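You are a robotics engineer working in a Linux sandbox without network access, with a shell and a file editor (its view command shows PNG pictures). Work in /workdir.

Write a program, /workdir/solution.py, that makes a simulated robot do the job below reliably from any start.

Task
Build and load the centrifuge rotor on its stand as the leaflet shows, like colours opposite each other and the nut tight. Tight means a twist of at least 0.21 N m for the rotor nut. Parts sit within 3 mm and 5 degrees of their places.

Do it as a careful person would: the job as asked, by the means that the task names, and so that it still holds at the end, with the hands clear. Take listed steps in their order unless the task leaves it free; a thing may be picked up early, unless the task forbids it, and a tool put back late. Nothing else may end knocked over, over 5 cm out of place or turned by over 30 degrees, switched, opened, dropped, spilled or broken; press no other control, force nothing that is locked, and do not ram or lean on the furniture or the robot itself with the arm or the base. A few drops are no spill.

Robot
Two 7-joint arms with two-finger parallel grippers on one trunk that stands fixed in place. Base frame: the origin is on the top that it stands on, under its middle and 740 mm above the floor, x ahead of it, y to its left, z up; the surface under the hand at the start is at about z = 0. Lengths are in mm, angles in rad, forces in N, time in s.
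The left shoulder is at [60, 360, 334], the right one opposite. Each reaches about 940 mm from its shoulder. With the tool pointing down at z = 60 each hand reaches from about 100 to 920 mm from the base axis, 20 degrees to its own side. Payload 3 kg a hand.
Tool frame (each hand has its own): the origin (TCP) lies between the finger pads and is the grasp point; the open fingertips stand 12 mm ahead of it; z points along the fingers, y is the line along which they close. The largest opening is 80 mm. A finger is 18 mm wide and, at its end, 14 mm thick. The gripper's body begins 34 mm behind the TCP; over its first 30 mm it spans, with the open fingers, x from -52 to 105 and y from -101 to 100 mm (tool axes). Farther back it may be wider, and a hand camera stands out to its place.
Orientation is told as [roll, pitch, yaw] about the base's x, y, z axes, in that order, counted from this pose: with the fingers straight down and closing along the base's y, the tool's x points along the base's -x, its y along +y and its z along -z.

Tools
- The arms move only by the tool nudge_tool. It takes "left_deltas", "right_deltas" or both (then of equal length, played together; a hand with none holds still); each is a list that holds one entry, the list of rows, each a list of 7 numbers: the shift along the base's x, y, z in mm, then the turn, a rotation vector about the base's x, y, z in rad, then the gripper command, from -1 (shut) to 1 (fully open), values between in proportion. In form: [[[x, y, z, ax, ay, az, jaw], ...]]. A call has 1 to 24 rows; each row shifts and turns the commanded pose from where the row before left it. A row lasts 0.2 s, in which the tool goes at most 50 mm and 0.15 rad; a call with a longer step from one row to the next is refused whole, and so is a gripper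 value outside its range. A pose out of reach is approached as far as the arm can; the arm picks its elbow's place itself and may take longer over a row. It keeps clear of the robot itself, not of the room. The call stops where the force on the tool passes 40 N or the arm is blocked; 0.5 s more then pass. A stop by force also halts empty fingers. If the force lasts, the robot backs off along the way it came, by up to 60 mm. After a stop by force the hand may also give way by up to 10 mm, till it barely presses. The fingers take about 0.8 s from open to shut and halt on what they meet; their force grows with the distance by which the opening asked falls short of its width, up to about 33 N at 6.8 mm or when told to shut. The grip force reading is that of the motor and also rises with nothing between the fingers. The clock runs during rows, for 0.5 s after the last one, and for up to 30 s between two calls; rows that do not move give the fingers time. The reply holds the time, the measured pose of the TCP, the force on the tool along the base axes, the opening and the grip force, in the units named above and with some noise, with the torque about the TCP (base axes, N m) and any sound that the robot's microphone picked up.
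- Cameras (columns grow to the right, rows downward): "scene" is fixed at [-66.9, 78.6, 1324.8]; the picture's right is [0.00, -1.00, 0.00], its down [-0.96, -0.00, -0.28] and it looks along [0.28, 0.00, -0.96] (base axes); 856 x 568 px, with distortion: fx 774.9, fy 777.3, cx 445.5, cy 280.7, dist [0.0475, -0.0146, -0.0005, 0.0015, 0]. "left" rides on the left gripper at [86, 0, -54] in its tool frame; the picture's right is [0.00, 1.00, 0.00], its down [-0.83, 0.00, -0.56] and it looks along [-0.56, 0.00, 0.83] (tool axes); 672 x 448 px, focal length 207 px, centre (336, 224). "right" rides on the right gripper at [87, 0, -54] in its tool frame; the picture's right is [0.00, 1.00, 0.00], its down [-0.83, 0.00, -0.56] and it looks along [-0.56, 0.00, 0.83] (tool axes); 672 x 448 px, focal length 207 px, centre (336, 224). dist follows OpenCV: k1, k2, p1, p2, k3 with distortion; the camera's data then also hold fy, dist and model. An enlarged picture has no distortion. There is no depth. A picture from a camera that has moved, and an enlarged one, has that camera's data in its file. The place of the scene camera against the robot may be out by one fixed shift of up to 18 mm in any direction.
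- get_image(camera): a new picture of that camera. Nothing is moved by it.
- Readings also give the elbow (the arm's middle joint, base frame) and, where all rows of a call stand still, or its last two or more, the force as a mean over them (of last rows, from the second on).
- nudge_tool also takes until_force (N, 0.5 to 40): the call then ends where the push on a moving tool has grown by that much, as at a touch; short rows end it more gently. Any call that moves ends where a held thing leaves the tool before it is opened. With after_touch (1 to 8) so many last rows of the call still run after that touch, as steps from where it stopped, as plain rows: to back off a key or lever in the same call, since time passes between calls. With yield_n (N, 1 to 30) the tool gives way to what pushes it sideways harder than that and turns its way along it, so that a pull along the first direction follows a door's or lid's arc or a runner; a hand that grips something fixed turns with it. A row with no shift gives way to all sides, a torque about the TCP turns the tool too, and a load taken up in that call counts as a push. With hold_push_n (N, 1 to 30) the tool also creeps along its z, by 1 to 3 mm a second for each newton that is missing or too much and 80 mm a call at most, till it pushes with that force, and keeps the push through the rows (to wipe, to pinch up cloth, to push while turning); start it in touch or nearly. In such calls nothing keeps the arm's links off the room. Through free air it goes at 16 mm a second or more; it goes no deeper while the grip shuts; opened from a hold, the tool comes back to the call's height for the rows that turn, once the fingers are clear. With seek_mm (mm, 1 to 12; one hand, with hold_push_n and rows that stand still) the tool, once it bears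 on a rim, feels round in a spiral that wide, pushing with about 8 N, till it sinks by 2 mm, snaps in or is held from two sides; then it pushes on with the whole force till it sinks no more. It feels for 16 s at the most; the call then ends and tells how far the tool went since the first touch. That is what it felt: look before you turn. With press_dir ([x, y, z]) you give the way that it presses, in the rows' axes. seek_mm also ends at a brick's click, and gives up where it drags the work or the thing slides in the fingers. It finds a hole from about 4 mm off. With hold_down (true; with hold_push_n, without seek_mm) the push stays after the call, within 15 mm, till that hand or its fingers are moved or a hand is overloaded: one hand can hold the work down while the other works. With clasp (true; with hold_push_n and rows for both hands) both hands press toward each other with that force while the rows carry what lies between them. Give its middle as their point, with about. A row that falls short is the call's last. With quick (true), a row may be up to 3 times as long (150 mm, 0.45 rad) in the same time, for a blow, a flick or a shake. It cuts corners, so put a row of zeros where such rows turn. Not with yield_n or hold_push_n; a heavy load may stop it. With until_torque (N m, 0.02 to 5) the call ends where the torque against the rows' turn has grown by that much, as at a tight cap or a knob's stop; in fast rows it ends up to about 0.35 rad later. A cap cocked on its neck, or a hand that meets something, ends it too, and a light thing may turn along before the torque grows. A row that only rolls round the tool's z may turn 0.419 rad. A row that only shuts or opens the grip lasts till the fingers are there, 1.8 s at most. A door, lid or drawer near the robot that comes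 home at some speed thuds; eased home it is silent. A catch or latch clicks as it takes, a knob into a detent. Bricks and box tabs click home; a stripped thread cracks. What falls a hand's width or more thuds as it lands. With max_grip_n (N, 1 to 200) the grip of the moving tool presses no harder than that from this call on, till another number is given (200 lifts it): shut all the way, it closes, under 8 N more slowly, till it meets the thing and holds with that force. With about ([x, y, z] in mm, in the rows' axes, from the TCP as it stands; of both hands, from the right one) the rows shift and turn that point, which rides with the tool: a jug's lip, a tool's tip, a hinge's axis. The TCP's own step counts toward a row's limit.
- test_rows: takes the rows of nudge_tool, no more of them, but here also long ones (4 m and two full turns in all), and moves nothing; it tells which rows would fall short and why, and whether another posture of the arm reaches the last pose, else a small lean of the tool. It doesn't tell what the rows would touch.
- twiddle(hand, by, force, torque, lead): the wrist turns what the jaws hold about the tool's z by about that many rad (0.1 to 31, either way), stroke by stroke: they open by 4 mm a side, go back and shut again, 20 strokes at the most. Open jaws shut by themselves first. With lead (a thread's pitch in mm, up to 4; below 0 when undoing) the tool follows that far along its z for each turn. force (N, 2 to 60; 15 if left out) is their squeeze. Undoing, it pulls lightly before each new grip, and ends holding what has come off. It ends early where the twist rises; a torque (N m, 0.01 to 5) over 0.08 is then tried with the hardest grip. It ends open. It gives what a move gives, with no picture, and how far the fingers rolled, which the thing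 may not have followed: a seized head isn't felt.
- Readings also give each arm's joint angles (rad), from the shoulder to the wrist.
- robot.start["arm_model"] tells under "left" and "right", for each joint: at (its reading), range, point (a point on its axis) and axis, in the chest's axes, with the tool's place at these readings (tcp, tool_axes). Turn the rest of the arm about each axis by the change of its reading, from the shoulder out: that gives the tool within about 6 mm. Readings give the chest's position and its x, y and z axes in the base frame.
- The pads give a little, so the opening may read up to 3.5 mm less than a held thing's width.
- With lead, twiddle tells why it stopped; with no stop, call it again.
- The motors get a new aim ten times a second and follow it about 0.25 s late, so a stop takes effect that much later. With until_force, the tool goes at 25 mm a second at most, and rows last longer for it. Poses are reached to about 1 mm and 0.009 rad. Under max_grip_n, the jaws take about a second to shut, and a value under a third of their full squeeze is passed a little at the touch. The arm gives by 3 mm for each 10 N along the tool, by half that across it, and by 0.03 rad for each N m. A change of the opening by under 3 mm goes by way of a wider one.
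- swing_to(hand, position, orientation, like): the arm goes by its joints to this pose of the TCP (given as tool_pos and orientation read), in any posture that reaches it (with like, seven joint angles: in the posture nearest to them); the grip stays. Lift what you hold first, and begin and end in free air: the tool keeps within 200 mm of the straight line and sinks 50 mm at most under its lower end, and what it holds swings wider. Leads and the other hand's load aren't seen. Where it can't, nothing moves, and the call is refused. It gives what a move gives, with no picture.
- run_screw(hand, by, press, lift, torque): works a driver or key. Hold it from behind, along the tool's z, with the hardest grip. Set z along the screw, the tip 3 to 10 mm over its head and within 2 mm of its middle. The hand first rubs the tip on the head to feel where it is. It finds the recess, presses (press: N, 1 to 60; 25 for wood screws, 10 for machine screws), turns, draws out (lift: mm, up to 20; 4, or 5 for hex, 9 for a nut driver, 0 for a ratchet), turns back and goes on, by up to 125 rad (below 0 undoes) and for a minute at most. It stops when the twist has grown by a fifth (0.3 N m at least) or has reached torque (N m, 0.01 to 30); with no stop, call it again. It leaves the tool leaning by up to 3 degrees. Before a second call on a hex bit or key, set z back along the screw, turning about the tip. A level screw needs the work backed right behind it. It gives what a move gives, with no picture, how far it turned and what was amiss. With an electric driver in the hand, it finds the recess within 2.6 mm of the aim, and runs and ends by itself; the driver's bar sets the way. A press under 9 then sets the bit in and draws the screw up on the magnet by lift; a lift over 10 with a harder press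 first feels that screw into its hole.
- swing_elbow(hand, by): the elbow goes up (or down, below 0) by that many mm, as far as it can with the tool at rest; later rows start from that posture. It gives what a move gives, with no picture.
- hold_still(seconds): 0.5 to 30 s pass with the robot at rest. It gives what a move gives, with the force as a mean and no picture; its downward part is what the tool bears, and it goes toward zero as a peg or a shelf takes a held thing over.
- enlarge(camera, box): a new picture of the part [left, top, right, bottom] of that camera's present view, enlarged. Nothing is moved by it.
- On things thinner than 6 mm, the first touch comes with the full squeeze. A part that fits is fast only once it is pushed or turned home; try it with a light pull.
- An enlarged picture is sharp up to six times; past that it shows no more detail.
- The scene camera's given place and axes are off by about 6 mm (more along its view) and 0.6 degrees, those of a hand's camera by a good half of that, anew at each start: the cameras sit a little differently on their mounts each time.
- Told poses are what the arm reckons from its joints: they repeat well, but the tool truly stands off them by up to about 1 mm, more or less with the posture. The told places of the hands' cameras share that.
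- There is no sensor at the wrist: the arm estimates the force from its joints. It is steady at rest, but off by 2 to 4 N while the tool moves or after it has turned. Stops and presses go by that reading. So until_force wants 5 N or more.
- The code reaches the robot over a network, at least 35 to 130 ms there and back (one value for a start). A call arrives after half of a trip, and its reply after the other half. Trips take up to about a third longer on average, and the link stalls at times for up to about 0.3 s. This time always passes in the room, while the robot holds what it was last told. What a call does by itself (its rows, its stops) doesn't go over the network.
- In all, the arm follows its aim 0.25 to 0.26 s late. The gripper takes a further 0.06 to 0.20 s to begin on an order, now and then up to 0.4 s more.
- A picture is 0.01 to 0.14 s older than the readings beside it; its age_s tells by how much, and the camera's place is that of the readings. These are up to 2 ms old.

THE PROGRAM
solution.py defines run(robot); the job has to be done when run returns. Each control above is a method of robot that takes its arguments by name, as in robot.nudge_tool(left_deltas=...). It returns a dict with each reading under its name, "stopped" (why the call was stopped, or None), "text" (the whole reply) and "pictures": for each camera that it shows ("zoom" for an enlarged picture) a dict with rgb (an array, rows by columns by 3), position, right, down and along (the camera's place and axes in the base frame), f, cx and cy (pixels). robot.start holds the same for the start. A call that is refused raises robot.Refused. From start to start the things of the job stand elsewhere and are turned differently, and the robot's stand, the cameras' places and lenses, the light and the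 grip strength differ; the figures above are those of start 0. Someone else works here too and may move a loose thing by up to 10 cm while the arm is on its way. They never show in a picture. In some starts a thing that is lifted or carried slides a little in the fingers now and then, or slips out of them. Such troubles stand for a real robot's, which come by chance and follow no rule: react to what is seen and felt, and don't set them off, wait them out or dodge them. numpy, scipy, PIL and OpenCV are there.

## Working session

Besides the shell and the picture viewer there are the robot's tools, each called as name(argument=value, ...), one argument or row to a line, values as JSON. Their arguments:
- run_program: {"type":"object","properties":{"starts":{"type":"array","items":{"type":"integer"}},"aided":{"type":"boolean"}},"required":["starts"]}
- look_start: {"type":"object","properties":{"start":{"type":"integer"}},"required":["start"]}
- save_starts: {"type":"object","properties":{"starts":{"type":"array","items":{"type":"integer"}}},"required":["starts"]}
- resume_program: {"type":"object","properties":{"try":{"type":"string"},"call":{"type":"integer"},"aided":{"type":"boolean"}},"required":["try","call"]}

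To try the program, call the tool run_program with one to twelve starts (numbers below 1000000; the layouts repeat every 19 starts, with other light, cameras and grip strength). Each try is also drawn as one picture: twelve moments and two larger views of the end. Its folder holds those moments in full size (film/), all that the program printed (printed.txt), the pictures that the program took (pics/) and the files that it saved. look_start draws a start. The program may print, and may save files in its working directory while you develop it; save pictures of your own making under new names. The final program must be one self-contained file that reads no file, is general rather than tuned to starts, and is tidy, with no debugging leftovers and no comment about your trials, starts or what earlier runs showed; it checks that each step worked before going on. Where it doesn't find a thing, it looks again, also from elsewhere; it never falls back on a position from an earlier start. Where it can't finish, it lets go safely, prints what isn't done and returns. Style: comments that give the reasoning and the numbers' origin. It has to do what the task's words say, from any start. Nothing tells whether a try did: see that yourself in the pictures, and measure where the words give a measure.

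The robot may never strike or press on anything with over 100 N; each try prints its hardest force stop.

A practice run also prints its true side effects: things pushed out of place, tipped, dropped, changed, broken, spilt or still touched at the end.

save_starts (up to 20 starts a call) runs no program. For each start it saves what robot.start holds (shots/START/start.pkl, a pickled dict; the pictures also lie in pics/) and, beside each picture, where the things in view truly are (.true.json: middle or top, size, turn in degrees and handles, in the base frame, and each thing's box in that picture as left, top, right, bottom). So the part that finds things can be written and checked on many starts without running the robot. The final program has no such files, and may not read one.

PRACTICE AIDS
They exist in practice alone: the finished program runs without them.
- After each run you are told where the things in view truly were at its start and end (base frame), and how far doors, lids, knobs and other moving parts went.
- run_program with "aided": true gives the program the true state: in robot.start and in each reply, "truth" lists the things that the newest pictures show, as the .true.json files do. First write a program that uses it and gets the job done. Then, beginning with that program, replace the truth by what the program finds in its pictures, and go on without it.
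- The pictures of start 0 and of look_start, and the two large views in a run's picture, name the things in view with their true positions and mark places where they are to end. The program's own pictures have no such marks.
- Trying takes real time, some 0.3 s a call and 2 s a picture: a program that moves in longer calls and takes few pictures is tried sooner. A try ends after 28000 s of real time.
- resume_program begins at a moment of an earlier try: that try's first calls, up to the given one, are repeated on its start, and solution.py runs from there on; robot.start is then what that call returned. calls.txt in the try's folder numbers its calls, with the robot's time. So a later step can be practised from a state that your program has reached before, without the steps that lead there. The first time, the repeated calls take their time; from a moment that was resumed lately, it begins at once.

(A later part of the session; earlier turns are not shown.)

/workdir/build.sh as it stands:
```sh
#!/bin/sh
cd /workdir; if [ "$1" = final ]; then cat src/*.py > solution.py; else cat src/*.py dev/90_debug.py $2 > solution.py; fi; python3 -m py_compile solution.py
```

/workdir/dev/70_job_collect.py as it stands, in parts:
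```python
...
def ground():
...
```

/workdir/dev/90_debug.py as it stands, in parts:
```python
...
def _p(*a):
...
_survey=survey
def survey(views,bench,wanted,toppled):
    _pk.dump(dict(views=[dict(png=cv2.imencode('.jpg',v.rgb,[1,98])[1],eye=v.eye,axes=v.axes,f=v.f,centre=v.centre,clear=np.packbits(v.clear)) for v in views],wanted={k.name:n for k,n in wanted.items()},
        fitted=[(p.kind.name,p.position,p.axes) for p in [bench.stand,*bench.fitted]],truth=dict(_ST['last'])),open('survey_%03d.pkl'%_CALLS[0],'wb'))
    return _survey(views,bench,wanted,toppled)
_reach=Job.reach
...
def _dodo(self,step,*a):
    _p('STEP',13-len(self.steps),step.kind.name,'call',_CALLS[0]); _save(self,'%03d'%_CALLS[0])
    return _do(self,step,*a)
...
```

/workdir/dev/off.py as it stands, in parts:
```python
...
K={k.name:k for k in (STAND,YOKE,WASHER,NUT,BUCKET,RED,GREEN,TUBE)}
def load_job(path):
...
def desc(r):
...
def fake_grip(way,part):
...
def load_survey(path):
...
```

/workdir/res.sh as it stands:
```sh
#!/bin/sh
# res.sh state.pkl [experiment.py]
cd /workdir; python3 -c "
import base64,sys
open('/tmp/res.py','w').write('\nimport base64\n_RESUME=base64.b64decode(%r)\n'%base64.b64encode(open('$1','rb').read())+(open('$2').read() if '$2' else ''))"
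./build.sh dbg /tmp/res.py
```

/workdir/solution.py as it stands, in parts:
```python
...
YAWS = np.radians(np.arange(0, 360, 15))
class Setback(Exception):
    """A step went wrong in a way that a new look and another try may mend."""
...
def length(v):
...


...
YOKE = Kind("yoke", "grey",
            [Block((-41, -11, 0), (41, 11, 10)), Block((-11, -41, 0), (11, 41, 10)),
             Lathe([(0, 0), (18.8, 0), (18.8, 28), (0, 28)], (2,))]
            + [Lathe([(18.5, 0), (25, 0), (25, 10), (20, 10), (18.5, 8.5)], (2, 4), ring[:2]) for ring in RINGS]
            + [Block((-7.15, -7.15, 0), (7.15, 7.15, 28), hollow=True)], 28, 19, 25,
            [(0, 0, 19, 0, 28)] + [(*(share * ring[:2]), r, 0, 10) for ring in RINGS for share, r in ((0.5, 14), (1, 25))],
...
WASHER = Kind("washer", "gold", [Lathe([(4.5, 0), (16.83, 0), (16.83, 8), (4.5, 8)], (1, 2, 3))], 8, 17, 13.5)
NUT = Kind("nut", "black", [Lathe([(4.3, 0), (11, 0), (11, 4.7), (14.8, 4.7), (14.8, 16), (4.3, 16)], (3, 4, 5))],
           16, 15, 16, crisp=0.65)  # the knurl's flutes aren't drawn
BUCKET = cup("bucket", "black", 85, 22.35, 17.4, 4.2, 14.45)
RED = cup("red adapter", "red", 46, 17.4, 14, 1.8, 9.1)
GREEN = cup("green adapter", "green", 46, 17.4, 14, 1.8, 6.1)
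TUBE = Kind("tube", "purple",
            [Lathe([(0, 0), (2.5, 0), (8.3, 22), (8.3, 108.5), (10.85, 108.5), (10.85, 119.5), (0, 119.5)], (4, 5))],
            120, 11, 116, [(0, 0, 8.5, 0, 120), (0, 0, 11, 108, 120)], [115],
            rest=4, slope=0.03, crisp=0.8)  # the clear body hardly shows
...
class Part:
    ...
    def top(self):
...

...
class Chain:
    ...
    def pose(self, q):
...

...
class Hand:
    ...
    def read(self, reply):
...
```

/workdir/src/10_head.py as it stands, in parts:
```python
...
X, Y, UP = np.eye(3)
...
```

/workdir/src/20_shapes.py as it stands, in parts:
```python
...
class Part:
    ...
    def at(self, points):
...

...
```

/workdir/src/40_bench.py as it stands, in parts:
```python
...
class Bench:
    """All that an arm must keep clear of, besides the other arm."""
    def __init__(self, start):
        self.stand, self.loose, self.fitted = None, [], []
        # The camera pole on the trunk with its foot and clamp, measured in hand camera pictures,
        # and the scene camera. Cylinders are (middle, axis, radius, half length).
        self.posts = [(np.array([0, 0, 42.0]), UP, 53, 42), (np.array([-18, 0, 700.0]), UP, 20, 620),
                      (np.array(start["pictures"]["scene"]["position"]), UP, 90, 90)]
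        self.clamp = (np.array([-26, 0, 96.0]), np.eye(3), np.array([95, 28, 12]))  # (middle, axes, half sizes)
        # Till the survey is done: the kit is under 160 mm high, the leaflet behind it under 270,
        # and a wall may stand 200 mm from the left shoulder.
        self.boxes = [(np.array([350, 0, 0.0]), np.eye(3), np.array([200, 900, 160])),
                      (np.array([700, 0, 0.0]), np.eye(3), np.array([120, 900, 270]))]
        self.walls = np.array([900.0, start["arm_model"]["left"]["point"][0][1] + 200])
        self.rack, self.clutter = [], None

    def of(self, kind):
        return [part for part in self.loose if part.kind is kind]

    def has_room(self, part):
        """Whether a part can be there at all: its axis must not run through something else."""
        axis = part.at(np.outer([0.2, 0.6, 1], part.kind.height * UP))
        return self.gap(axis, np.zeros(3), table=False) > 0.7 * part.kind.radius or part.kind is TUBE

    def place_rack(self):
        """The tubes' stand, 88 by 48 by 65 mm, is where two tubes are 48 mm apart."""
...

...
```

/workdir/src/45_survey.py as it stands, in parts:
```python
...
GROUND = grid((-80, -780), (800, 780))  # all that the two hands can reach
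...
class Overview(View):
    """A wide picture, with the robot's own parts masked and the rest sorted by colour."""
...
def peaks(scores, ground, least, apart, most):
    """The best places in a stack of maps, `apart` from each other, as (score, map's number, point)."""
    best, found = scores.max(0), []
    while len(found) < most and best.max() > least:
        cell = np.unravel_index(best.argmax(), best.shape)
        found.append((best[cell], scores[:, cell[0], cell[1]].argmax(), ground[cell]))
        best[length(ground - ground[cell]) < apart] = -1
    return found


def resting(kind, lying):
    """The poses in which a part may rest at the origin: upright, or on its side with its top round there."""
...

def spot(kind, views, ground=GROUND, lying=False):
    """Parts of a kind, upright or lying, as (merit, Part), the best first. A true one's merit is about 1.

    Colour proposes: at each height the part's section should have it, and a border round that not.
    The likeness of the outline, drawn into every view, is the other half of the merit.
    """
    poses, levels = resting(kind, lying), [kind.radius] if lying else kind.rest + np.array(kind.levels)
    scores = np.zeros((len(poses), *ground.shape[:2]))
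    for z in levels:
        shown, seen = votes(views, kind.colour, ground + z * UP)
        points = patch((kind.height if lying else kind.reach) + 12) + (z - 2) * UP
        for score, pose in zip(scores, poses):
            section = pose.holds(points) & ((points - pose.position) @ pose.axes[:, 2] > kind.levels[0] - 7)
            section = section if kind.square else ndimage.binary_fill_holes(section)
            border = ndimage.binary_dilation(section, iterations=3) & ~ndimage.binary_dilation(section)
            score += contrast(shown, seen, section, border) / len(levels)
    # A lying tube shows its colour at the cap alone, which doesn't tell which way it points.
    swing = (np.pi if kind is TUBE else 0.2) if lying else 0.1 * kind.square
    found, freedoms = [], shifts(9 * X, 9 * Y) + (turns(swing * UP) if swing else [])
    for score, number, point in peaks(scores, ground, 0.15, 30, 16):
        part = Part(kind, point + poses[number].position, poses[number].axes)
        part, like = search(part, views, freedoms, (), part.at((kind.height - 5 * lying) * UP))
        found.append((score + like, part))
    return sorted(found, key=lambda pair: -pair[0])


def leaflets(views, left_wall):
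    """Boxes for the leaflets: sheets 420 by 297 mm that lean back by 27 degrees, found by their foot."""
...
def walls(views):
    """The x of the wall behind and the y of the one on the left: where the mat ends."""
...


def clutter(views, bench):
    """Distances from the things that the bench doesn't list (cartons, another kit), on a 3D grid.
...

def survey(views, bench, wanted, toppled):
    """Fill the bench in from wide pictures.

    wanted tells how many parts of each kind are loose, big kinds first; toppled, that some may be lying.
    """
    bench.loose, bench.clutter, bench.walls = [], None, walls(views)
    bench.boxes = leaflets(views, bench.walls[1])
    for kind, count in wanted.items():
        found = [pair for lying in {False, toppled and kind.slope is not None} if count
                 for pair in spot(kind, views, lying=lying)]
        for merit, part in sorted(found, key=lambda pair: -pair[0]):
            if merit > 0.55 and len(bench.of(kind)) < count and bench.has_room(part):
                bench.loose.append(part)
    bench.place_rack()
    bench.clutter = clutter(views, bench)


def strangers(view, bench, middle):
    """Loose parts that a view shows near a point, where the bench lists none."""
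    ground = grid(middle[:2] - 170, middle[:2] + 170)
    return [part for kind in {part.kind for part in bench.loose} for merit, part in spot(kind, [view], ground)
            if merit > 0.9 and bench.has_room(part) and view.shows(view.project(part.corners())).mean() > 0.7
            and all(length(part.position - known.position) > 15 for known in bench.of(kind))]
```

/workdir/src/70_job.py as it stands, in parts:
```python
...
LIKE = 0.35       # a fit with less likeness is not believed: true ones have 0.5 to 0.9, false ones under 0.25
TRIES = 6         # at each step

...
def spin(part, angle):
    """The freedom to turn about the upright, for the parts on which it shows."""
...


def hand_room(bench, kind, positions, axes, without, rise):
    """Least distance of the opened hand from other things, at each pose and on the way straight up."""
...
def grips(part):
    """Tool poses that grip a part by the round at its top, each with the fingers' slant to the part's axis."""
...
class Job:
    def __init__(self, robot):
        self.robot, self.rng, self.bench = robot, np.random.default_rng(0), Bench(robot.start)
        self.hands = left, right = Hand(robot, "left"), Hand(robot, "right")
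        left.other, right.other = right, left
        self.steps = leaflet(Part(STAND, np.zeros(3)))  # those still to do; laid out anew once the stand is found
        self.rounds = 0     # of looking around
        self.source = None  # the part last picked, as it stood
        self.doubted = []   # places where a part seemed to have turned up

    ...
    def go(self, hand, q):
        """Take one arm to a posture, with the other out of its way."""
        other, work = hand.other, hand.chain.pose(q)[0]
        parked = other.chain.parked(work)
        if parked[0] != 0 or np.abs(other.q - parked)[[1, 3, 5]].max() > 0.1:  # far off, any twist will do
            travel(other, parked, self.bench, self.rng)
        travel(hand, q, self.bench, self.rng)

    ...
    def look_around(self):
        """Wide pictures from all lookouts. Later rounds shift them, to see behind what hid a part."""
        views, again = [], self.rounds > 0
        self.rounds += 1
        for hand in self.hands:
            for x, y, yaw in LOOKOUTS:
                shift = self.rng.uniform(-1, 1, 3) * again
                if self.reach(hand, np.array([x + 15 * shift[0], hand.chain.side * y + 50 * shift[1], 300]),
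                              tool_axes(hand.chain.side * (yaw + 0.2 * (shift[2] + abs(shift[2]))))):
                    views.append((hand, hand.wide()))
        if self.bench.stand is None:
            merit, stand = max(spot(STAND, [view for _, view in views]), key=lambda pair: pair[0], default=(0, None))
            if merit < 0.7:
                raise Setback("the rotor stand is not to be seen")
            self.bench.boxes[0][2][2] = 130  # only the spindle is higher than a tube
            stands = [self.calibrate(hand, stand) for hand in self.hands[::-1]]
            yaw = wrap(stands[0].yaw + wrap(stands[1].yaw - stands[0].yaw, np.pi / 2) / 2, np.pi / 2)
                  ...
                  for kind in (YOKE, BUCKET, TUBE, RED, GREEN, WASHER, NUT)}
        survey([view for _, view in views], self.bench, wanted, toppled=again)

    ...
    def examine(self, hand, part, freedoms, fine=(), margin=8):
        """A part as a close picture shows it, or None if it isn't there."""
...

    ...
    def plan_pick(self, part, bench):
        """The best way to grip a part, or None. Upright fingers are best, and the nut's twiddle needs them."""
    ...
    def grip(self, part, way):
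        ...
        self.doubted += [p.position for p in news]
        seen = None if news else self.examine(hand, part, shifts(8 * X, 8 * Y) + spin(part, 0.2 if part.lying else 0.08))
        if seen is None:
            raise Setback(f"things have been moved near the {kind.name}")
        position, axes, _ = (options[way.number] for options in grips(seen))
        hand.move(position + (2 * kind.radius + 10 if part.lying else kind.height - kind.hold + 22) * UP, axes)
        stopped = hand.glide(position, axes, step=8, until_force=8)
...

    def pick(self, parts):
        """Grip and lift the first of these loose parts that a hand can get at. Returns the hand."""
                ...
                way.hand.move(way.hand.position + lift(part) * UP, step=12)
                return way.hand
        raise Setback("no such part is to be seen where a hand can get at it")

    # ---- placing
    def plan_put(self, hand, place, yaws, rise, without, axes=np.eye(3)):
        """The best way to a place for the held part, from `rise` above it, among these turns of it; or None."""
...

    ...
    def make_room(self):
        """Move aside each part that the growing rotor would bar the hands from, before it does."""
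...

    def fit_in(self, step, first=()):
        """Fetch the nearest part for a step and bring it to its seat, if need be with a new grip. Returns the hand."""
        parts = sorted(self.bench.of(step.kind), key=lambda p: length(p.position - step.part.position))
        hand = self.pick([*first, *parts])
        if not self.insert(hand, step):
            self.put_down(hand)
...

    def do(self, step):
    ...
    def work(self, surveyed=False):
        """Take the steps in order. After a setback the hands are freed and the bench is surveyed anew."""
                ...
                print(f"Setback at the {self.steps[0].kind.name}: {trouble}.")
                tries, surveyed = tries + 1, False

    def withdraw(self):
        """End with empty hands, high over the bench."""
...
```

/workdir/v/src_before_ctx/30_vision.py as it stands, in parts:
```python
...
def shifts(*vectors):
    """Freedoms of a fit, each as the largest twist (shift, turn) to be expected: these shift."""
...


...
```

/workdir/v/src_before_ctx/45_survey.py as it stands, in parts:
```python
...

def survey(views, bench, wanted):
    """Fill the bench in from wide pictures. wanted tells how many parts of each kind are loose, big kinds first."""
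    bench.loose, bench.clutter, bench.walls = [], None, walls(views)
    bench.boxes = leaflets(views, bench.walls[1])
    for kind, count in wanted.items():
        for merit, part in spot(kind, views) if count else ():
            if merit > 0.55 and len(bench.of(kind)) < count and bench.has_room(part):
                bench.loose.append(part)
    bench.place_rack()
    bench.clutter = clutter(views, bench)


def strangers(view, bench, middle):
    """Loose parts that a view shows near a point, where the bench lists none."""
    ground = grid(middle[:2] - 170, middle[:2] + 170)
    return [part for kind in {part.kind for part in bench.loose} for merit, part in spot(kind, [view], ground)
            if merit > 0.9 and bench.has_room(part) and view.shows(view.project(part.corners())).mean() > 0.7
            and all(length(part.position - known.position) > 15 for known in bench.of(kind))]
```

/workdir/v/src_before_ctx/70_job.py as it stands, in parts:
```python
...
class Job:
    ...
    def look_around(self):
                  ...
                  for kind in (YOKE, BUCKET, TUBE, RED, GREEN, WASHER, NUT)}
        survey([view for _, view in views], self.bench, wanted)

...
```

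View /tmp/a.png

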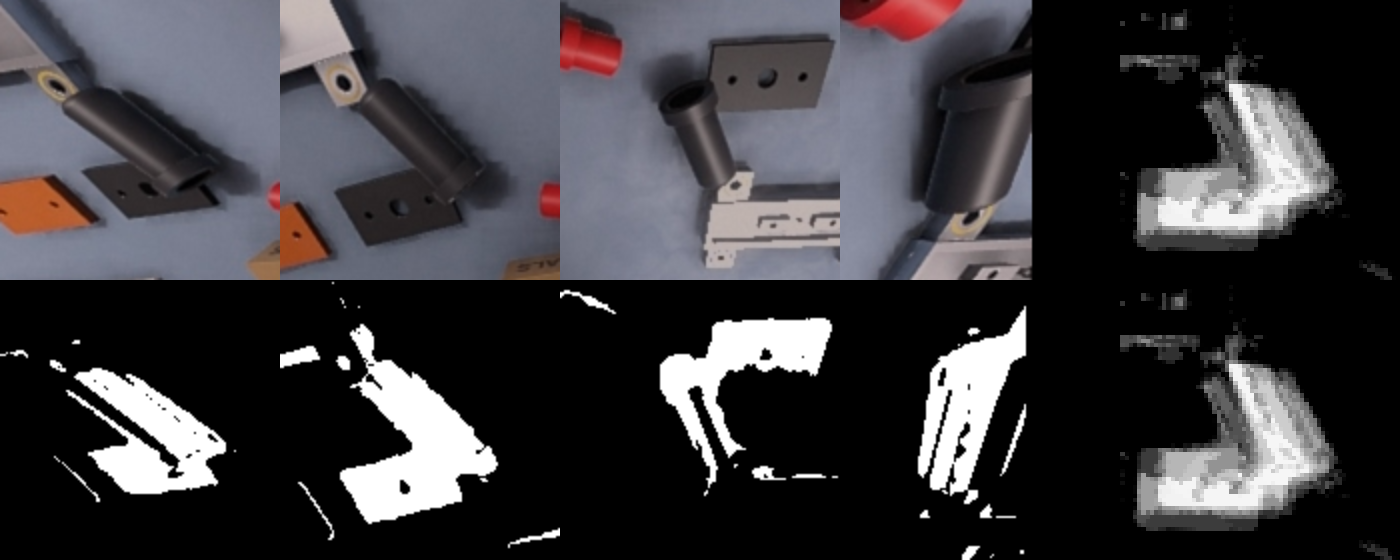

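```bash
cd /workdir && tail -3 runs/028_start24/calls.txt | cut -c1-200; python3 - <<'E'
def sub(path, old, new, count=1):
    s=open(path).read()
    assert old in s, (path, old)
    open(path,'w').write(s.replace(old,new,count))
s=open('src/45_survey.py').read()
a=s.index('def survey('); b=s.index('def strangers(')
s=s[:a]+'''def survey(views, bench, wanted):
    """Fill the bench in from wide pictures. wanted tells how many parts of each kind are loose, big kinds first."""

    def credit(merit, part):
        if part.lying:  # parts topple or fall next to a hand, so a faint one there is worth a close look
            merit += 0.25 - length(np.array(bench.mishaps)[:, :2] - part.top[:2]).min() / 1000
        return merit - 0.15 * sum(length(part.top - top) < 15 for top in bench.missed)

    bench.loose, bench.clutter, bench.walls = [], None, walls(views)
    bench.boxes = leaflets(views, bench.walls[1])
    for kind, count in wanted.items():
        found = spot(kind, views) if count else []
        if count and kind.slope and bench.mishaps:
            found += spot(kind, views, lying=True)
        for merit, part in sorted(found, key=lambda pair: -credit(*pair)):
            if max(merit, credit(merit, part)) > 0.55 and len(bench.of(kind)) < count and bench.has_room(part):
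                bench.loose.append(part)
    bench.place_rack()
    bench.clutter = clutter(views, bench)


'''+s[b:]
open('src/45_survey.py','w').write(s)
sub('src/40_bench.py','''        self.rack, self.clutter = [], None
''','''        self.rack, self.clutter = [], None
        self.mishaps = []  # where the hands were when something went wrong
        self.missed = []   # tops of parts that a survey showed, but that no hand could find or get at
''')
sub('src/70_job.py','self.bench, wanted, toppled=again)','self.bench, wanted)')
sub('src/70_job.py','''        if seen is None:
            raise Setback(f"things have been moved near the {kind.name}")
''','''        if seen is None:
            self.bench.missed += [] if news else [part.top]
            raise Setback(f"things have been moved near the {kind.name}")
''')
sub('src/70_job.py','''                return way.hand
''','''                return way.hand
            self.bench.missed.append(part.top)
''')
sub('src/70_job.py','''                tries, surveyed = tries + 1, False
''','''                self.bench.mishaps.append(self.busy.position)
                tries, surveyed = tries + 1, False
''')
sub('src/70_job.py','''        self.source = None  # the part last picked, as it stood
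''','''        self.busy = left    # the hand last sent somewhere
        self.source = None  # the part last picked, as it stood
''')
sub('src/70_job.py','''        other, work = hand.other, hand.chain.pose(q)[0]
''','''        self.busy, other, work = hand, hand.other, hand.chain.pose(q)[0]
''')
sub('dev/90_debug.py','def survey(views,bench,wanted,toppled):','def survey(views,bench,wanted):')
sub('dev/90_debug.py','return _survey(views,bench,wanted,toppled)','return _survey(views,bench,wanted)')
E
cat > /tmp/exp2.py <<'E'
def _experiment(job):
    job.bench.mishaps+=[np.array(p,float) for p in ((380,-420,90),(300,170,50),(464,-373,50),(330,420,90))]
    D=_pk.loads(_SV); views=[]
    for v in D['views']:
        rgb=cv2.imdecode(v['png'],1); ax=v['axes']
        o=Overview(dict(rgb=rgb,position=v['eye'],right=ax[:,0],down=ax[:,1],along=ax[:,2],f=v['f'],cx=v['centre'][0]+.5,cy=v['centre'][1]+.5),np.zeros(6),np.zeros((0,4)))
        o.clear=np.unpackbits(v['clear'])[:rgb.shape[0]*rgb.shape[1]].reshape(rgb.shape[:2]); views.append(o)
    _survey(views,job.bench,{kind: sum(step.kind is kind for step in job.steps) for kind in (YOKE, BUCKET, TUBE, RED, GREEN, WASHER, NUT)})
    _p([(p.kind.name,p.lying,p.top.round().tolist()) for p in job.bench.loose])
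    job.make_room()
    job.work(True); job.withdraw(); print('left',len(job.steps))
E
python3 -c "
import base64
open('/tmp/exp2.py','a').write('_SV=base64.b64decode(%r)\n'%base64.b64encode(open('/workdir/runs/028_start24/survey_118.pkl','rb').read()))"
./res.sh runs/028_start24/state_118.pkl /tmp/exp2.py; ls -la solution.py
cat > /tmp/t3.py <<'E'
exec(open('/workdir/dev/off.py').read())
job=load_job('runs/028_start24/state_118.pkl')
D,views=load_survey('runs/028_start24/survey_118.pkl')
job.bench.mishaps+=[np.array(p,float) for p in ((380,-420,90),(300,170,50),(464,-373,50),(330,420,90))]
survey(views,job.bench,{K[k]:n for k,n in D['wanted'].items()})
for part in list(job.bench.loose):
    print(part.kind.name,part.lying,part.top.round())
    if part.lying:
        pos,ax,sl=grips(part)
        print('   room',[(round(np.degrees(s)),int(a[:,0]@part.axes[:,2]<-.55),round(r)) for s,a,r in zip(sl,ax,hand_room(job.bench,part.kind,pos,ax,[part],45)) if s<1.6])
        way=job.plan_pick(part,job.bench); print('   pick',desc(way))
        if not way: continue
        h=fake_grip(way,part); job.bench.loose.remove(part)
        for i,st in enumerate(job.steps):
            if st.kind is part.kind:
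                f=job.bench.fitted; job.bench.fitted=f+[s.part for s in job.steps[:i]]
                print('   put',st.part.position.round(),desc(job.plan_put(h,st.part.position,YAWS,st.entry+18,[st.host]))); job.bench.fitted=f
        h.held=None; job.bench.loose.append(part)
E
python3 /tmp/t3.py
```

```text
269 575.6 s swing_to
270 576.4 s nudge_tool
271 576.4 s get_image
-rw-r--r-- 1 agent agent 2133881 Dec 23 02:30 solution.py
bucket False [ 468. -177.   85.]
bucket False [ 233. -201.   85.]
bucket False [488. -16.  85.]
bucket True [ 24. 383.  23.]
   room [(86, 1, 12), (86, 0, 12), (74, 1, 13), (74, 0, 13), (62, 1, 16), (62, 0, 16), (50, 1, 21), (50, 0, -5), (38, 1, 15), (38, 0, -26)]
   pick NONE
tube True [288. 337.  11.]
   room [(88, 1, 10), (88, 0, 10), (76, 1, 15), (76, 0, 15), (64, 1, 20), (64, 0, 8), (52, 1, 21), (52, 0, -12), (40, 1, 7), (40, 0, -34)]
   pick right yaw 56 lean 12 camz -0.21 cost 7.5 q [ 1.28  0.86 -0.03  1.56 -0.08  0.53  0.36]
   put [365.  53.  43.] right yaw 60 lean 76 camz 0.97 cost 0.2 q [ 0.98  0.96  0.    0.94 -0.12  2.57 -0.12]
   put [365. -73.  43.] right yaw -45 lean 76 camz 0.97 cost 1.0 q [ 0.56  0.12 -0.28  2.35  1.05  1.7   0.57]
tube False [413. 267. 124.]
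red adapter True [ 481. -349.   19.]
   room [(84, 1, -22), (84, 0, -22), (72, 1, -22), (72, 0, -22), (60, 1, -22), (60, 0, -22), (48, 1, -20), (48, 0, -20), (36, 1, -14), (36, 0, -31)]
   pick NONE
red adapter False [ 246. -270.   46.]
green adapter True [256. 182.  19.]
   room [(84, 1, 17), (84, 0, 17), (72, 1, 18), (72, 0, 18), (60, 1, 21), (60, 0, 11), (48, 1, 24), (48, 0, -10), (36, 1, 10), (36, 0, -31)]
   pick right yaw -4 lean 12 camz -0.21 cost 7.2 q [ 1.33  0.52 -0.09  2.14 -0.36  0.46  1.65]
   put [428. -10.  88.] NONE
   put [302. -10.  88.] right yaw -225 lean 72 camz 0.95 cost 0.9 q [ 1.2   0.33  0.17  2.25 -0.95  1.63 -0.44]
green adapter False [ 391. -152.   46.]
```

```bash
cd /workdir && python3 - <<'E'
def sub(path, old, new, count=1):
    s=open(path).read()
    assert old in s, (path, old)
    open(path,'w').write(s.replace(old,new,count))
sub('src/40_bench.py','''        self.walls = np.array([900.0, start["arm_model"]["left"]["point"][0][1] + 200])
''','''        self.shoulders = np.array([start["arm_model"][name]["point"][0][:2] for name in ("left", "right")])
        self.walls = np.array([900.0, self.shoulders[0, 1] + 200])
''')
sub('src/40_bench.py','''        """Whether a part can be there at all: its axis must not run through something else."""
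        axis = part.at(np.outer([0.2, 0.6, 1], part.kind.height * UP))
''','''        """Whether a part can be there at all: its axis must not run through an arm's foot or something else."""
        axis = part.at(np.outer([0.2, 0.6, 1], part.kind.height * UP))
        if length(axis[:, None, :2] - self.shoulders).min() < 70:
            return False
''')
E
python3 /tmp/t3.py; ./res.sh runs/028_start24/state_118.pkl /tmp/exp2.py
```

```text
bucket False [ 468. -177.   85.]
bucket False [ 233. -201.   85.]
bucket False [488. -16.  85.]
tube True [288. 337.  11.]
   room [(88, 1, 10), (88, 0, 10), (76, 1, 15), (76, 0, 15), (64, 1, 20), (64, 0, 8), (52, 1, 21), (52, 0, -12), (40, 1, 7), (40, 0, -34)]
   pick right yaw 56 lean 12 camz -0.21 cost 7.5 q [ 1.28  0.86 -0.03  1.56 -0.08  0.53  0.36]
   put [365.  53.  43.] right yaw 60 lean 76 camz 0.97 cost 0.2 q [ 0.98  0.96  0.    0.94 -0.12  2.57 -0.12]
   put [365. -73.  43.] right yaw -45 lean 76 camz 0.97 cost 1.0 q [ 0.56  0.12 -0.28  2.35  1.05  1.7   0.57]
tube False [413. 267. 124.]
red adapter True [ 481. -349.   19.]
   room [(84, 1, -22), (84, 0, -22), (72, 1, -22), (72, 0, -22), (60, 1, -22), (60, 0, -22), (48, 1, -20), (48, 0, -20), (36, 1, -14), (36, 0, -31)]
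   pick NONE
red adapter False [ 246. -270.   46.]
green adapter True [256. 182.  19.]
   room [(84, 1, 17), (84, 0, 17), (72, 1, 18), (72, 0, 18), (60, 1, 21), (60, 0, 11), (48, 1, 24), (48, 0, -10), (36, 1, 10), (36, 0, -31)]
   pick right yaw -4 lean 12 camz -0.21 cost 7.2 q [ 1.33  0.52 -0.09  2.14 -0.36  0.46  1.65]
   put [428. -10.  88.] NONE
   put [302. -10.  88.] right yaw -225 lean 72 camz 0.95 cost 0.9 q [ 1.2   0.33  0.17  2.25 -0.95  1.63 -0.44]
green adapter False [ 391. -152.   46.]
```

```bash
cd /workdir && python3 - <<'E'
def sub(path, old, new, count=1):
    s=open(path).read()
    assert old in s, (path, old)
    open(path,'w').write(s.replace(old,new,count))
p='src/45_survey.py'
sub(p,'''def spot(kind, views, ground=GROUND, lying=False):
    """Parts of a kind, upright or lying, as (merit, Part), the best first. A true one's merit is about 1.

    Colour proposes: at each height the part's section should have it, and a border round that not.
    The likeness of the outline, drawn into every view, is the other half of the merit.
    """
''','''def spot(kind, views, ground=GROUND, mishaps=()):
    """Upright parts of a kind or, given the places of mishaps, lying ones, as (merit, Part). A true one's merit is about 1.

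    Colour proposes: at each height the part's section should have it, and a border round that not.
    The likeness of the outline, drawn into every view, is the other half of the merit.
    """
    lying = len(mishaps) > 0
''')
sub(p,'''    # A lying tube shows''','''    if lying:  # parts topple or fall next to a hand, so even a faint one there is worth a close look
        scores += 0.25 * (scores > 0.1) - length(ground[..., None, :2] - np.array(mishaps)[:, :2]).min(-1) / 1000
    # A lying tube shows''')
sub(p,'''    return sorted(found, key=lambda pair: -pair[0])


def leaflets''','''    return found


def leaflets''')
sub(p,'''    def credit(merit, part):
        if part.lying:  # parts topple or fall next to a hand, so a faint one there is worth a close look
            merit += 0.25 - length(np.array(bench.mishaps)[:, :2] - part.top[:2]).min() / 1000
        return merit - 0.15 * sum(length(part.top - top) < 15 for top in bench.missed)
''','''    def doubt(pair):
        merit, part = pair
        return 0.15 * sum(length(part.top - top) < 15 for top in bench.missed) - merit
''')
sub(p,'''            found += spot(kind, views, lying=True)
        for merit, part in sorted(found, key=lambda pair: -credit(*pair)):
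            if max(merit, credit(merit, part)) > 0.55 and len''','''            found += spot(kind, views, mishaps=bench.mishaps)
        for merit, part in sorted(found, key=doubt):
            if merit > 0.55 and len''')
E
python3 /tmp/t3.py; ./res.sh runs/028_start24/state_118.pkl /tmp/exp2.py
```

```text
bucket False [ 468. -177.   85.]
bucket False [ 233. -201.   85.]
bucket False [488. -16.  85.]
bucket True [ 318. -516.   23.]
   room [(86, 1, 12), (86, 0, 12), (74, 1, 13), (74, 0, 13), (62, 1, 16), (62, 0, 16), (50, 1, 13), (50, 0, -5), (38, 1, 10), (38, 0, -26)]
   pick right yaw -89 lean 24 camz -0.41 cost 8.3 q [ 0.07  0.32 -0.03  2.85  1.53 -0.41  0.08]
   put [428. -10.  37.] right yaw 45 lean 62 camz 0.88 cost 1.3 q [ 0.77  0.74  0.    1.34 -0.02  2.13 -0.02]
   put [365.  53.  37.] right yaw 60 lean 62 camz 0.88 cost 0.1 q [ 0.97  0.76  0.    1.32 -0.08  2.14 -0.08]
   put [302. -10.  37.] right yaw -225 lean 62 camz 0.88 cost 0.8 q [ 1.14  0.17  0.19  2.31 -0.88  1.5  -0.54]
   put [365. -73.  37.] right yaw -45 lean 62 camz 0.88 cost 0.9 q [ 0.6   0.1  -0.23  2.42  0.98  1.41  0.57]
tube True [288. 337.  11.]
   room [(88, 1, 10), (88, 0, 10), (76, 1, 15), (76, 0, 15), (64, 1, 20), (64, 0, 8), (52, 1, 21), (52, 0, -12), (40, 1, 7), (40, 0, -34)]
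   pick right yaw 56 lean 12 camz -0.21 cost 7.5 q [ 1.28  0.86 -0.03  1.56 -0.08  0.53  0.36]
   put [365.  53.  43.] right yaw 60 lean 76 camz 0.97 cost 0.2 q [ 0.98  0.96  0.    0.94 -0.12  2.57 -0.12]
   put [365. -73.  43.] right yaw -45 lean 76 camz 0.97 cost 1.0 q [ 0.56  0.12 -0.28  2.35  1.05  1.7   0.57]
tube False [413. 267. 124.]
red adapter True [ 481. -349.   19.]
   room [(84, 1, -22), (84, 0, -22), (72, 1, -22), (72, 0, -22), (60, 1, -22), (60, 0, -22), (48, 1, -20), (48, 0, -20), (36, 1, -14), (36, 0, -31)]
   pick NONE
red adapter False [ 246. -270.   46.]
green adapter True [256. 182.  19.]
   room [(84, 1, 17), (84, 0, 17), (72, 1, 18), (72, 0, 18), (60, 1, 21), (60, 0, 11), (48, 1, 24), (48, 0, -10), (36, 1, 10), (36, 0, -31)]
   pick right yaw -4 lean 12 camz -0.21 cost 7.2 q [ 1.33  0.52 -0.09  2.14 -0.36  0.46  1.65]
   put [428. -10.  88.] NONE
   put [302. -10.  88.] right yaw -225 lean 72 camz 0.95 cost 0.9 q [ 1.2   0.33  0.17  2.25 -0.95  1.63 -0.44]
green adapter False [ 391. -152.   46.]
```

resume_program(
  try="028_start24",
  call=271,
  aided=true,
)

```text
start 24: the program ran to its end; ended at 1456 s after 527 calls; force stops 0; side effects: none; picture: runs/029_start24/film.png
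truly, at the start (base frame, mm): rotor yoke middle [233.0, 341.0, 14.0], turned 17.0 degrees; clamp washer middle [363.0, 183.0, 4.0], turned 68.0 degrees; rotor bucket middle [233.0, -201.0, 43.0], turned -10.0 degrees; tube adapter middle [314.0, -269.0, 23.0], turned -98.0 degrees; rotor bucket middle [489.0, -16.0, 43.0], turned 55.0 degrees; tube adapter middle [390.0, -152.0, 23.0], turned -102.0 degrees; rotor bucket middle [468.0, -177.0, 43.0], turned 172.0 degrees; tube adapter middle [246.0, -270.0, 23.0], turned 132.0 degrees; rotor bucket middle [359.0, -398.0, 43.0], turned -129.0 degrees; tube adapter middle [276.0, 125.0, 23.0], turned 126.0 degrees; purple-capped tube middle [413.0, 267.0, 64.0], turned -102.0 degrees; purple-capped tube middle [422.0, 314.0, 64.0], turned -102.0 degrees; rotor nut middle [161.0, 13.0, 8.0], turned 65.0 degrees; tube stand middle [417.0, 290.0, 33.0], turned -102.0 degrees; leaflet middle [642.0, -5.0, 133.0], turned -89.0 degrees; carton of spares middle [645.0, 440.0, 30.0], turned -90.0 degrees
truly, at the end (base frame, mm): rotor yoke middle [365.0, -10.0, 114.0], turned -90.0 degrees; clamp washer middle [366.0, -10.0, 132.0], turned 53.0 degrees; rotor bucket middle [302.0, -9.0, 80.0], turned 20.0 degrees; tube adapter middle [474.0, -371.0, 16.0], turned 167.0 degrees; rotor bucket middle [428.0, -10.0, 80.0], turned -50.0 degrees; tube adapter middle [390.0, -152.0, 23.0], turned -102.0 degrees; rotor bucket middle [365.0, 53.0, 80.0], turned -158.0 degrees; tube adapter middle [364.0, 53.0, 111.0], turned 161.0 degrees; rotor bucket middle [365.0, -72.0, 80.0], turned -41.0 degrees; tube adapter middle [277.0, 180.0, 16.0], turned 64.0 degrees; purple-capped tube middle [413.0, 267.0, 64.0], turned -102.0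 degrees; purple-capped tube middle [318.0, 390.0, 9.0], turned 144.0 degrees; rotor nut middle [365.0, -10.0, 144.0], turned 133.0 degrees
Setback at the bucket: things have been moved near the bucket.
Setback at the bucket: no such part is to be seen where a hand can get at it.
Setback at the bucket: no such part is to be seen where a hand can get at it.
Setback at the bucket: no such part is to be seen where a hand can get at it.
Setback at the bucket: things have been moved near the bucket.
Setback at the red adapter: no such part is to be seen where a hand can get at it.
Setback at the red adapter: no such part is to be seen where a hand can get at it.
Setback at the red adapter: no such part is to be seen where a hand can get at it.
Setback at the red adapter: no such part is to be seen where a hand can get at it.
Setback at the red adapter: no such part is to be seen where a hand can get at it.
Setback at the red adapter: no such part is to be seen where a hand can get at it.
left 5
```

```bash
cd /workdir; grep -v 'glide' runs/029_start24/log.txt | grep -v 'TRUTH' | sed 's/mounts \[\[[^]]*\], \[[^]]*\]\]//' | cut -c1-260 | sed -n '1,200p' | awk 'NR>28' | head -75
```

```text
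[674] check_grip held [-0.48, -0.47, 87.1] tilt 0.08 cpu 0.63
[674]   fit 11 yoke 0.63 top [365.35, -10.71, 127.47] d [0.12, -1.08, -0.53] turn [0.0, 0.0, 0.11]
[682]   STOP left stopped in row 17 (left hand): the force on the tool changed by as much as was asked; the commanded pose now lies on the row's line, as far along as the tool got [302.1, -9.5, 123.5] F [-0.2, -0.4, -1.1] w 44.1 []
[684]   fit 12 bucket 0.68 top [302.28, -9.75, 122.3] d [0.05, -0.13, 0.3] turn [0.0, 0.0, 0.0]
[684] STEP 6 bucket call 65
[684] plan_pick bucket LYING [319.84, -600.62, 17.09] right yaw -88.75 lean 24.0 cost 8.29 [0.07, 0.32, -0.03, 2.85, 1.53, -0.41, 0.08] cpu 1.32
[700]   fit 13 bucket 0.2 top [312.44, -514.48, 23.17] d [-5.55, 1.37, -0.0] turn [-0.0, -0.0, -2.81]
[700] PRINT Setback at the bucket: things have been moved near the bucket.
[754] look_around  [('bucke_LY', 363, -485), ('tube_LY', 351, 440), ('tube', 414, 266), ('red a', 246, -270), ('red a_LY', 468, -393), ('green_LY', 302, 177), ('green', 391, -152)] stand [365.24, -9.62, 0.0] cpu 20.75
[754] plan_pick green adapter LYING LATER [301.84, 177.29, 13.8] right yaw -5.49 lean 12.0 cost 7.17 [1.33, 0.52, -0.09, 2.13, -0.36, 0.47, 1.67] cpu 0.08
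[754] plan_pick green adapter LYING [301.84, 177.29, 13.8] right yaw -5.49 lean 12.0 cost 7.17 [1.33, 0.52, -0.09, 2.13, -0.36, 0.47, 1.67] cpu 0.07
[754] plan_pick green adapter LATER [390.78, -152.32, 0.0] right yaw 75.0 lean 0.0 cost 1.22 [0.56, 0.08, -0.0, 2.75, 0.0, 0.3, -0.75] cpu 0.55
[754] STEP 6 bucket call 116
[754] plan_pick bucket LYING [363.4, -484.86, 17.09] NONE cpu 0.02
[754] PRINT Setback at the bucket: no such part is to be seen where a hand can get at it.
[823] look_around  [('bucke_LY', 318, -528), ('tube_LY', 351, 438), ('tube', 413, 266), ('red a', 246, -270), ('red a_LY', 467, -394), ('green_LY', 302, 177), ('green', 390, -152)] stand [365.24, -9.62, 0.0] cpu 21.5
[823] plan_pick green adapter LYING LATER [301.77, 176.89, 13.8] right yaw -7.43 lean 12.0 cost 7.18 [1.33, 0.52, -0.09, 2.12, -0.36, 0.49, 1.7] cpu 0.06
[823] plan_pick green adapter LYING [301.77, 176.89, 13.8] right yaw -7.43 lean 12.0 cost 7.18 [1.33, 0.52, -0.09, 2.12, -0.36, 0.49, 1.7] cpu 0.06
[823] plan_pick green adapter LATER [390.4, -151.51, 0.0] right yaw 75.0 lean 0.0 cost 1.43 [0.56, 0.09, -0.0, 2.75, 0.0, 0.3, -0.75] cpu 0.46
[823] STEP 6 bucket call 156
[823] plan_pick bucket LYING [318.46, -527.7, 17.09] NONE cpu 0.01
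[823] PRINT Setback at the bucket: no such part is to be seen where a hand can get at it.
[895] look_around  [('bucke_LY', 317, -648), ('tube_LY', 352, 439), ('tube', 413, 266), ('red a', 246, -270), ('red a_LY', 468, -394), ('green_LY', 302, 178), ('green', 390, -152)] stand [365.24, -9.62, 0.0] cpu 21.53
[895] plan_pick green adapter LYING LATER [301.63, 178.01, 13.8] right yaw -4.05 lean 12.0 cost 7.17 [1.33, 0.52, -0.09, 2.14, -0.36, 0.46, 1.65] cpu 0.07
[895] plan_pick green adapter LYING [301.63, 178.01, 13.8] right yaw -4.05 lean 12.0 cost 7.17 [1.33, 0.52, -0.09, 2.14, -0.36, 0.46, 1.65] cpu 0.06
[895] plan_pick green adapter LATER [390.24, -152.26, 0.0] right yaw 75.0 lean 0.0 cost 1.31 [0.56, 0.08, -0.0, 2.75, 0.0, 0.3, -0.75] cpu 0.53
[895] STEP 6 bucket call 196
[895] plan_pick bucket LYING [316.94, -648.02, 17.09] NONE cpu 0.02
[895] PRINT Setback at the bucket: no such part is to be seen where a hand can get at it.
[967] look_around  [('bucke_LY', 320, -625), ('tube_LY', 358, 435), ('tube', 413, 266), ('red a_LY', 467, -393), ('red a', 246, -270), ('green_LY', 301, 178), ('green', 390, -152)] stand [365.24, -9.62, 0.0] cpu 20.17
[967] plan_pick green adapter LYING LATER [301.19, 178.14, 13.8] right yaw -4.16 lean 12.0 cost 7.17 [1.34, 0.52, -0.09, 2.14, -0.36, 0.46, 1.65] cpu 0.08
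[967] plan_pick green adapter LYING [301.19, 178.14, 13.8] right yaw -4.16 lean 12.0 cost 7.17 [1.34, 0.52, -0.09, 2.14, -0.36, 0.46, 1.65] cpu 0.08
[967] plan_pick green adapter LATER [390.41, -151.8, 0.0] right yaw 75.0 lean 0.0 cost 1.37 [0.56, 0.08, -0.0, 2.75, 0.0, 0.3, -0.75] cpu 0.52
[967] STEP 6 bucket call 236
[967] plan_pick bucket LYING [319.69, -624.58, 17.09] right yaw -88.86 lean 24.0 cost 8.24 [0.08, 0.32, -0.12, 2.86, 1.43, -0.39, 0.09] cpu 1.43
[993]   fit 14 bucket 0.2 top [312.84, -541.75, 23.17] d [-5.16, -1.93, 0.0] turn [0.0, -0.0, -2.64]
[993] PRINT Setback at the bucket: things have been moved near the bucket.
[1048] look_around  [('bucke_LY', 364, -490), ('tube_LY', 351, 440), ('tube', 413, 266), ('red a', 246, -270), ('red a_LY', 467, -392), ('green_LY', 301, 179), ('green', 391, -152)] stand [365.24, -9.62, 0.0] cpu 21.61
[1048] plan_pick green adapter LYING LATER [301.43, 178.89, 13.8] right yaw -2.61 lean 12.0 cost 7.17 [1.34, 0.52, -0.09, 2.14, -0.36, 0.46, 1.63] cpu 0.07
[1048] plan_pick green adapter LYING [301.43, 178.89, 13.8] right yaw -2.61 lean 12.0 cost 7.17 [1.34, 0.52, -0.09, 2.14, -0.36, 0.46, 1.63] cpu 0.07
[1048] plan_pick green adapter LATER [390.77, -152.0, 0.0] right yaw 75.0 lean 0.0 cost 1.28 [0.56, 0.09, -0.0, 2.75, 0.0, 0.3, -0.75] cpu 0.48
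[1048] STEP 6 bucket call 282
[1048] plan_pick bucket LYING [364.03, -490.37, 17.09] right yaw 40.71 lean 24.0 cost 12.37 [-0.13, 0.22, 0.02, 2.57, -0.49, 0.7, -0.39] cpu 0.06
[1074]   fit 15 bucket 0.55 top [437.92, -446.47, 23.17] d [9.63, -11.4, 0.0] turn [-0.0, 0.0, -12.97]
[1083] plan_put held [77.37, 0.81, 42.23] right yaw -225.0 lean 61.83 cost 1.07 [2.03, -1.01, -1.66, 2.5, 0.03, 0.93, -1.85] cpu 0.65
[1090]   fit 16 bucket 0.59 top [365.72, -72.99, 212.08] d [0.84, -0.57, -0.28] turn [1.0, 1.0, 0.0]
[1090] check_grip held [77.08, 0.62, 43.31] tilt 60.42 cpu 0.44
[1090]   fit 17 yoke 0.55 top [364.25, -9.01, 128.05] d [-0.99, 0.61, 0.05] turn [0.0, 0.0, 0.37]
[1100]   fit 18 bucket 0.71 top [363.53, -70.27, 122.33] d [-1.7, 2.36, 0.33] turn [0.0, 0.0, 0.0]
[1100] STEP 7 red adapter call 303
[1100] plan_pick red adapter [246.24, -269.86, 0.0] left yaw -75.0 lean 0.0 cost 0.12 [1.28, 0.64, -0.0, 1.79, -0.0, 0.71, -0.03] cpu 0.48
[1110]   fit 19 red adapter 0.78 top [246.35, -270.2, 46.0] d [0.11, -0.35, 0.0] turn [0.0, 0.0, 0.0]
[1116] plan_put held [0.06, -0.1, 48.6] left yaw -44.83 lean 0.21 cost 0.0 [0.79, -0.1, 0.0, 2.6, -0.0, 0.64, 0.01] cpu 0.08
[1124]   fit 20 red adapter 0.59 top [365.08, 52.57, 186.33] d [0.13, -0.38, 0.03] turn [0.11, 0.11, 0.0]
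[1124] check_grip held [-0.17, -0.28, 48.57] tilt 0.12 cpu 0.38
[1124]   fit 21 bucket 0.69 top [364.72, 52.76, 122.23] d [-0.51, -0.62, 0.23] turn [0.0, 0.0, 0.0]
[1131]   fit 22 red adapter 0.79 top [364.49, 52.77, 133.83] d [-0.75, -0.6, -0.17] turn [0.0, 0.0, 0.0]
[1131] STEP 8 red adapter call 327
[1131] plan_pick red adapter LYING [467.5, -392.44, 13.8] NONE cpu 0.02
[1131] PRINT Setback at the red adapter: no such part is to be seen where a hand can get at it.
[1153]   NOTE reach left [229.0, 156.0, 300.0] True [0.48, -1.01, 0.39, 2.92, 0.35, 1.22, -2.53] cpu 0.68
[1178] look_around  [('tube_LY', 352, 440), ('tube', 413, 266), ('red a_LY', 467, -393), ('green_LY', 301, 178), ('green', 391, -152)] stand [365.24, -9.62, 0.0] cpu 12.67
[1178] plan_pick green adapter LYING LATER [301.48, 178.22, 13.8] right yaw -4.4 lean 12.0 cost 7.17 [1.33, 0.52, -0.09, 2.13, -0.36, 0.47, 1.66] cpu 0.05
[1178] plan_pick green adapter LYING [301.48, 178.22, 13.8] right yaw -4.4 lean 12.0 cost 7.17 [1.33, 0.52, -0.09, 2.13, -0.36, 0.47, 1.66] cpu 0.04
[1178] plan_pick green adapter LATER [390.67, -151.69, 0.0] right yaw 75.0 lean 0.0 cost 1.35 [0.56, 0.09, -0.0, 2.75, 0.0, 0.3, -0.75] cpu 0.34
[1178] STEP 8 red adapter call 364
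[1178] plan_pick red adapter LYING [467.23, -393.43, 13.8] NONE cpu 0.01
[1178] PRINT Setback at the red adapter: no such part is to be seen where a hand can get at it.
[1238] look_around  [('tube_LY', 352, 440), ('tube', 413, 267), ('red a_LY', 468, -393), ('green_LY', 302, 179), ('green', 391, -151)] stand [365.24, -9.62, 0.0] cpu 16.22
[1238] plan_pick green adapter LYING LATER [301.54, 178.95, 13.8] right yaw -3.31 lean 12.0 cost 7.17 [1.34, 0.52, -0.09, 2.14, -0.36, 0.46, 1.64] cpu 0.09
[1238] plan_pick green adapter LYING [301.54, 178.95, 13.8] right yaw -3.31 lean 12.0 cost 7.17 [1.34, 0.52, -0.09, 2.14, -0.36, 0.46, 1.64] cpu 0.09
[1238] plan_pick green adapter LATER [390.74, -151.39, 0.0] right yaw 75.0 lean 0.0 cost 1.39 [0.56, 0.09, -0.0, 2.75, 0.0, 0.3, -0.75] cpu 0.47
[1238] STEP 8 red adapter call 404
[1238] plan_pick red adapter LYING [467.83, -393.08, 13.8] NONE cpu 0.02
[1238] PRINT Setback at the red adapter: no such part is to be seen where a hand can get at it.
```

```bash
cd /workdir && python3 - <<'E'
def sub(path, old, new, count=1):
    s=open(path).read()
    assert old in s, (path, old)
    open(path,'w').write(s.replace(old,new,count))
p='src/70_job.py'
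sub(p,'''        seen = None if news else self.examine(hand, part, shifts(8 * X, 8 * Y) + spin(part, 0.2 if part.lying else 0.08))
''','''        play, angle = (15, 0.35) if part.lying else (8, 0.08)  # how far the survey may be out
        seen = None if news else self.examine(hand, part, shifts(play * X, play * Y) + spin(part, angle), margin=play)
''')
sub(p,'def fit_in(self, step, first=()):','def fit_in(self, step):')
sub(p,'''        parts = sorted(self.bench.of(step.kind), key=lambda p: length(p.position - step.part.position))
        hand = self.pick([*first, *parts])
''','''        hand = self.pick(sorted(self.bench.of(step.kind), key=lambda p: length(p.position - step.part.position)))
''')
sub(p,'TRIES = 6         #','TRIES = 8         #')
s=open('/tmp/exp2.py').read()
s=s.replace("""    job.make_room()
    job.work(True); job.withdraw(); print('left',len(job.steps))
""","""    S=job.steps; b=job.bench
    b.loose=[p for p in b.loose if not (p.kind is BUCKET and p.lying)]
    _of=Bench.of
    for st in (S[1],S[4],S[8],S[0],S[6]):
        if st.kind in (TUBE,GREEN): Bench.of=lambda s,k:[p for p in _of(s,k) if p.lying or p not in olds]
        olds=list(b.loose)
        job.do(st); b.fitted.append(st.part); Bench.of=_of
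""")
open('/tmp/exp2.py','w').write(s)
sub('dev/90_debug.py',"_p('STEP',13-len(self.steps),","_p('STEP',13-len(self.steps)+self.steps.index(step),")
E
./res.sh runs/028_start24/state_118.pkl /tmp/exp2.py
```

```text
(no output)
```

resume_program(
  try="028_start24",
  call=271,
)

```text
start 24: the program ran to its end; ended at 763 s after 119 calls; force stops 0; side effects: none; picture: runs/030_start24/film.png
truly, at the start (base frame, mm): rotor yoke middle [233.0, 341.0, 14.0], turned 17.0 degrees; clamp washer middle [363.0, 183.0, 4.0], turned 68.0 degrees; rotor bucket middle [233.0, -201.0, 43.0], turned -10.0 degrees; tube adapter middle [314.0, -269.0, 23.0], turned -98.0 degrees; rotor bucket middle [489.0, -16.0, 43.0], turned 55.0 degrees; tube adapter middle [390.0, -152.0, 23.0], turned -102.0 degrees; rotor bucket middle [468.0, -177.0, 43.0], turned 172.0 degrees; tube adapter middle [246.0, -270.0, 23.0], turned 132.0 degrees; rotor bucket middle [359.0, -398.0, 43.0], turned -129.0 degrees; tube adapter middle [276.0, 125.0, 23.0], turned 126.0 degrees; purple-capped tube middle [413.0, 267.0, 64.0], turned -102.0 degrees; purple-capped tube middle [422.0, 314.0, 64.0], turned -102.0 degrees; rotor nut middle [161.0, 13.0, 8.0], turned 65.0 degrees; tube stand middle [417.0, 290.0, 33.0], turned -102.0 degrees; leaflet middle [642.0, -5.0, 133.0], turned -89.0 degrees; carton of spares middle [645.0, 440.0, 30.0], turned -90.0 degrees
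truly, at the end (base frame, mm): rotor yoke middle [365.0, -10.0, 114.0], turned -90.0 degrees; clamp washer middle [366.0, -10.0, 132.0], turned 53.0 degrees; rotor bucket middle [233.0, -201.0, 43.0], turned -10.0 degrees; tube adapter middle [474.0, -371.0, 16.0], turned 167.0 degrees; rotor bucket middle [365.0, 53.0, 80.0], turned -50.0 degrees; tube adapter middle [390.0, -152.0, 23.0], turned -102.0 degrees; rotor bucket middle [427.0, -10.0, 80.0], turned -83.0 degrees; tube adapter middle [366.0, 54.0, 111.0], turned -153.0 degrees; rotor bucket middle [401.0, -466.0, 20.0], turned -108.0 degrees; tube adapter middle [427.0, -9.0, 111.0], turned -44.0 degrees; purple-capped tube middle [413.0, 267.0, 64.0], turned -102.0 degrees; purple-capped tube middle [366.0, 55.0, 103.0], turned 79.0 degrees; rotor nut middle [365.0, -10.0, 144.0], turned 133.0 degrees; rotor stand middle [365.0, -10.0, 73.0], turned -90.0 degrees; leaflet middle [642.0, -5.0, 133.0], turned -89.0 degrees; tube stand middle [417.0, 290.0, 33.0], turned -102.0 degrees
```

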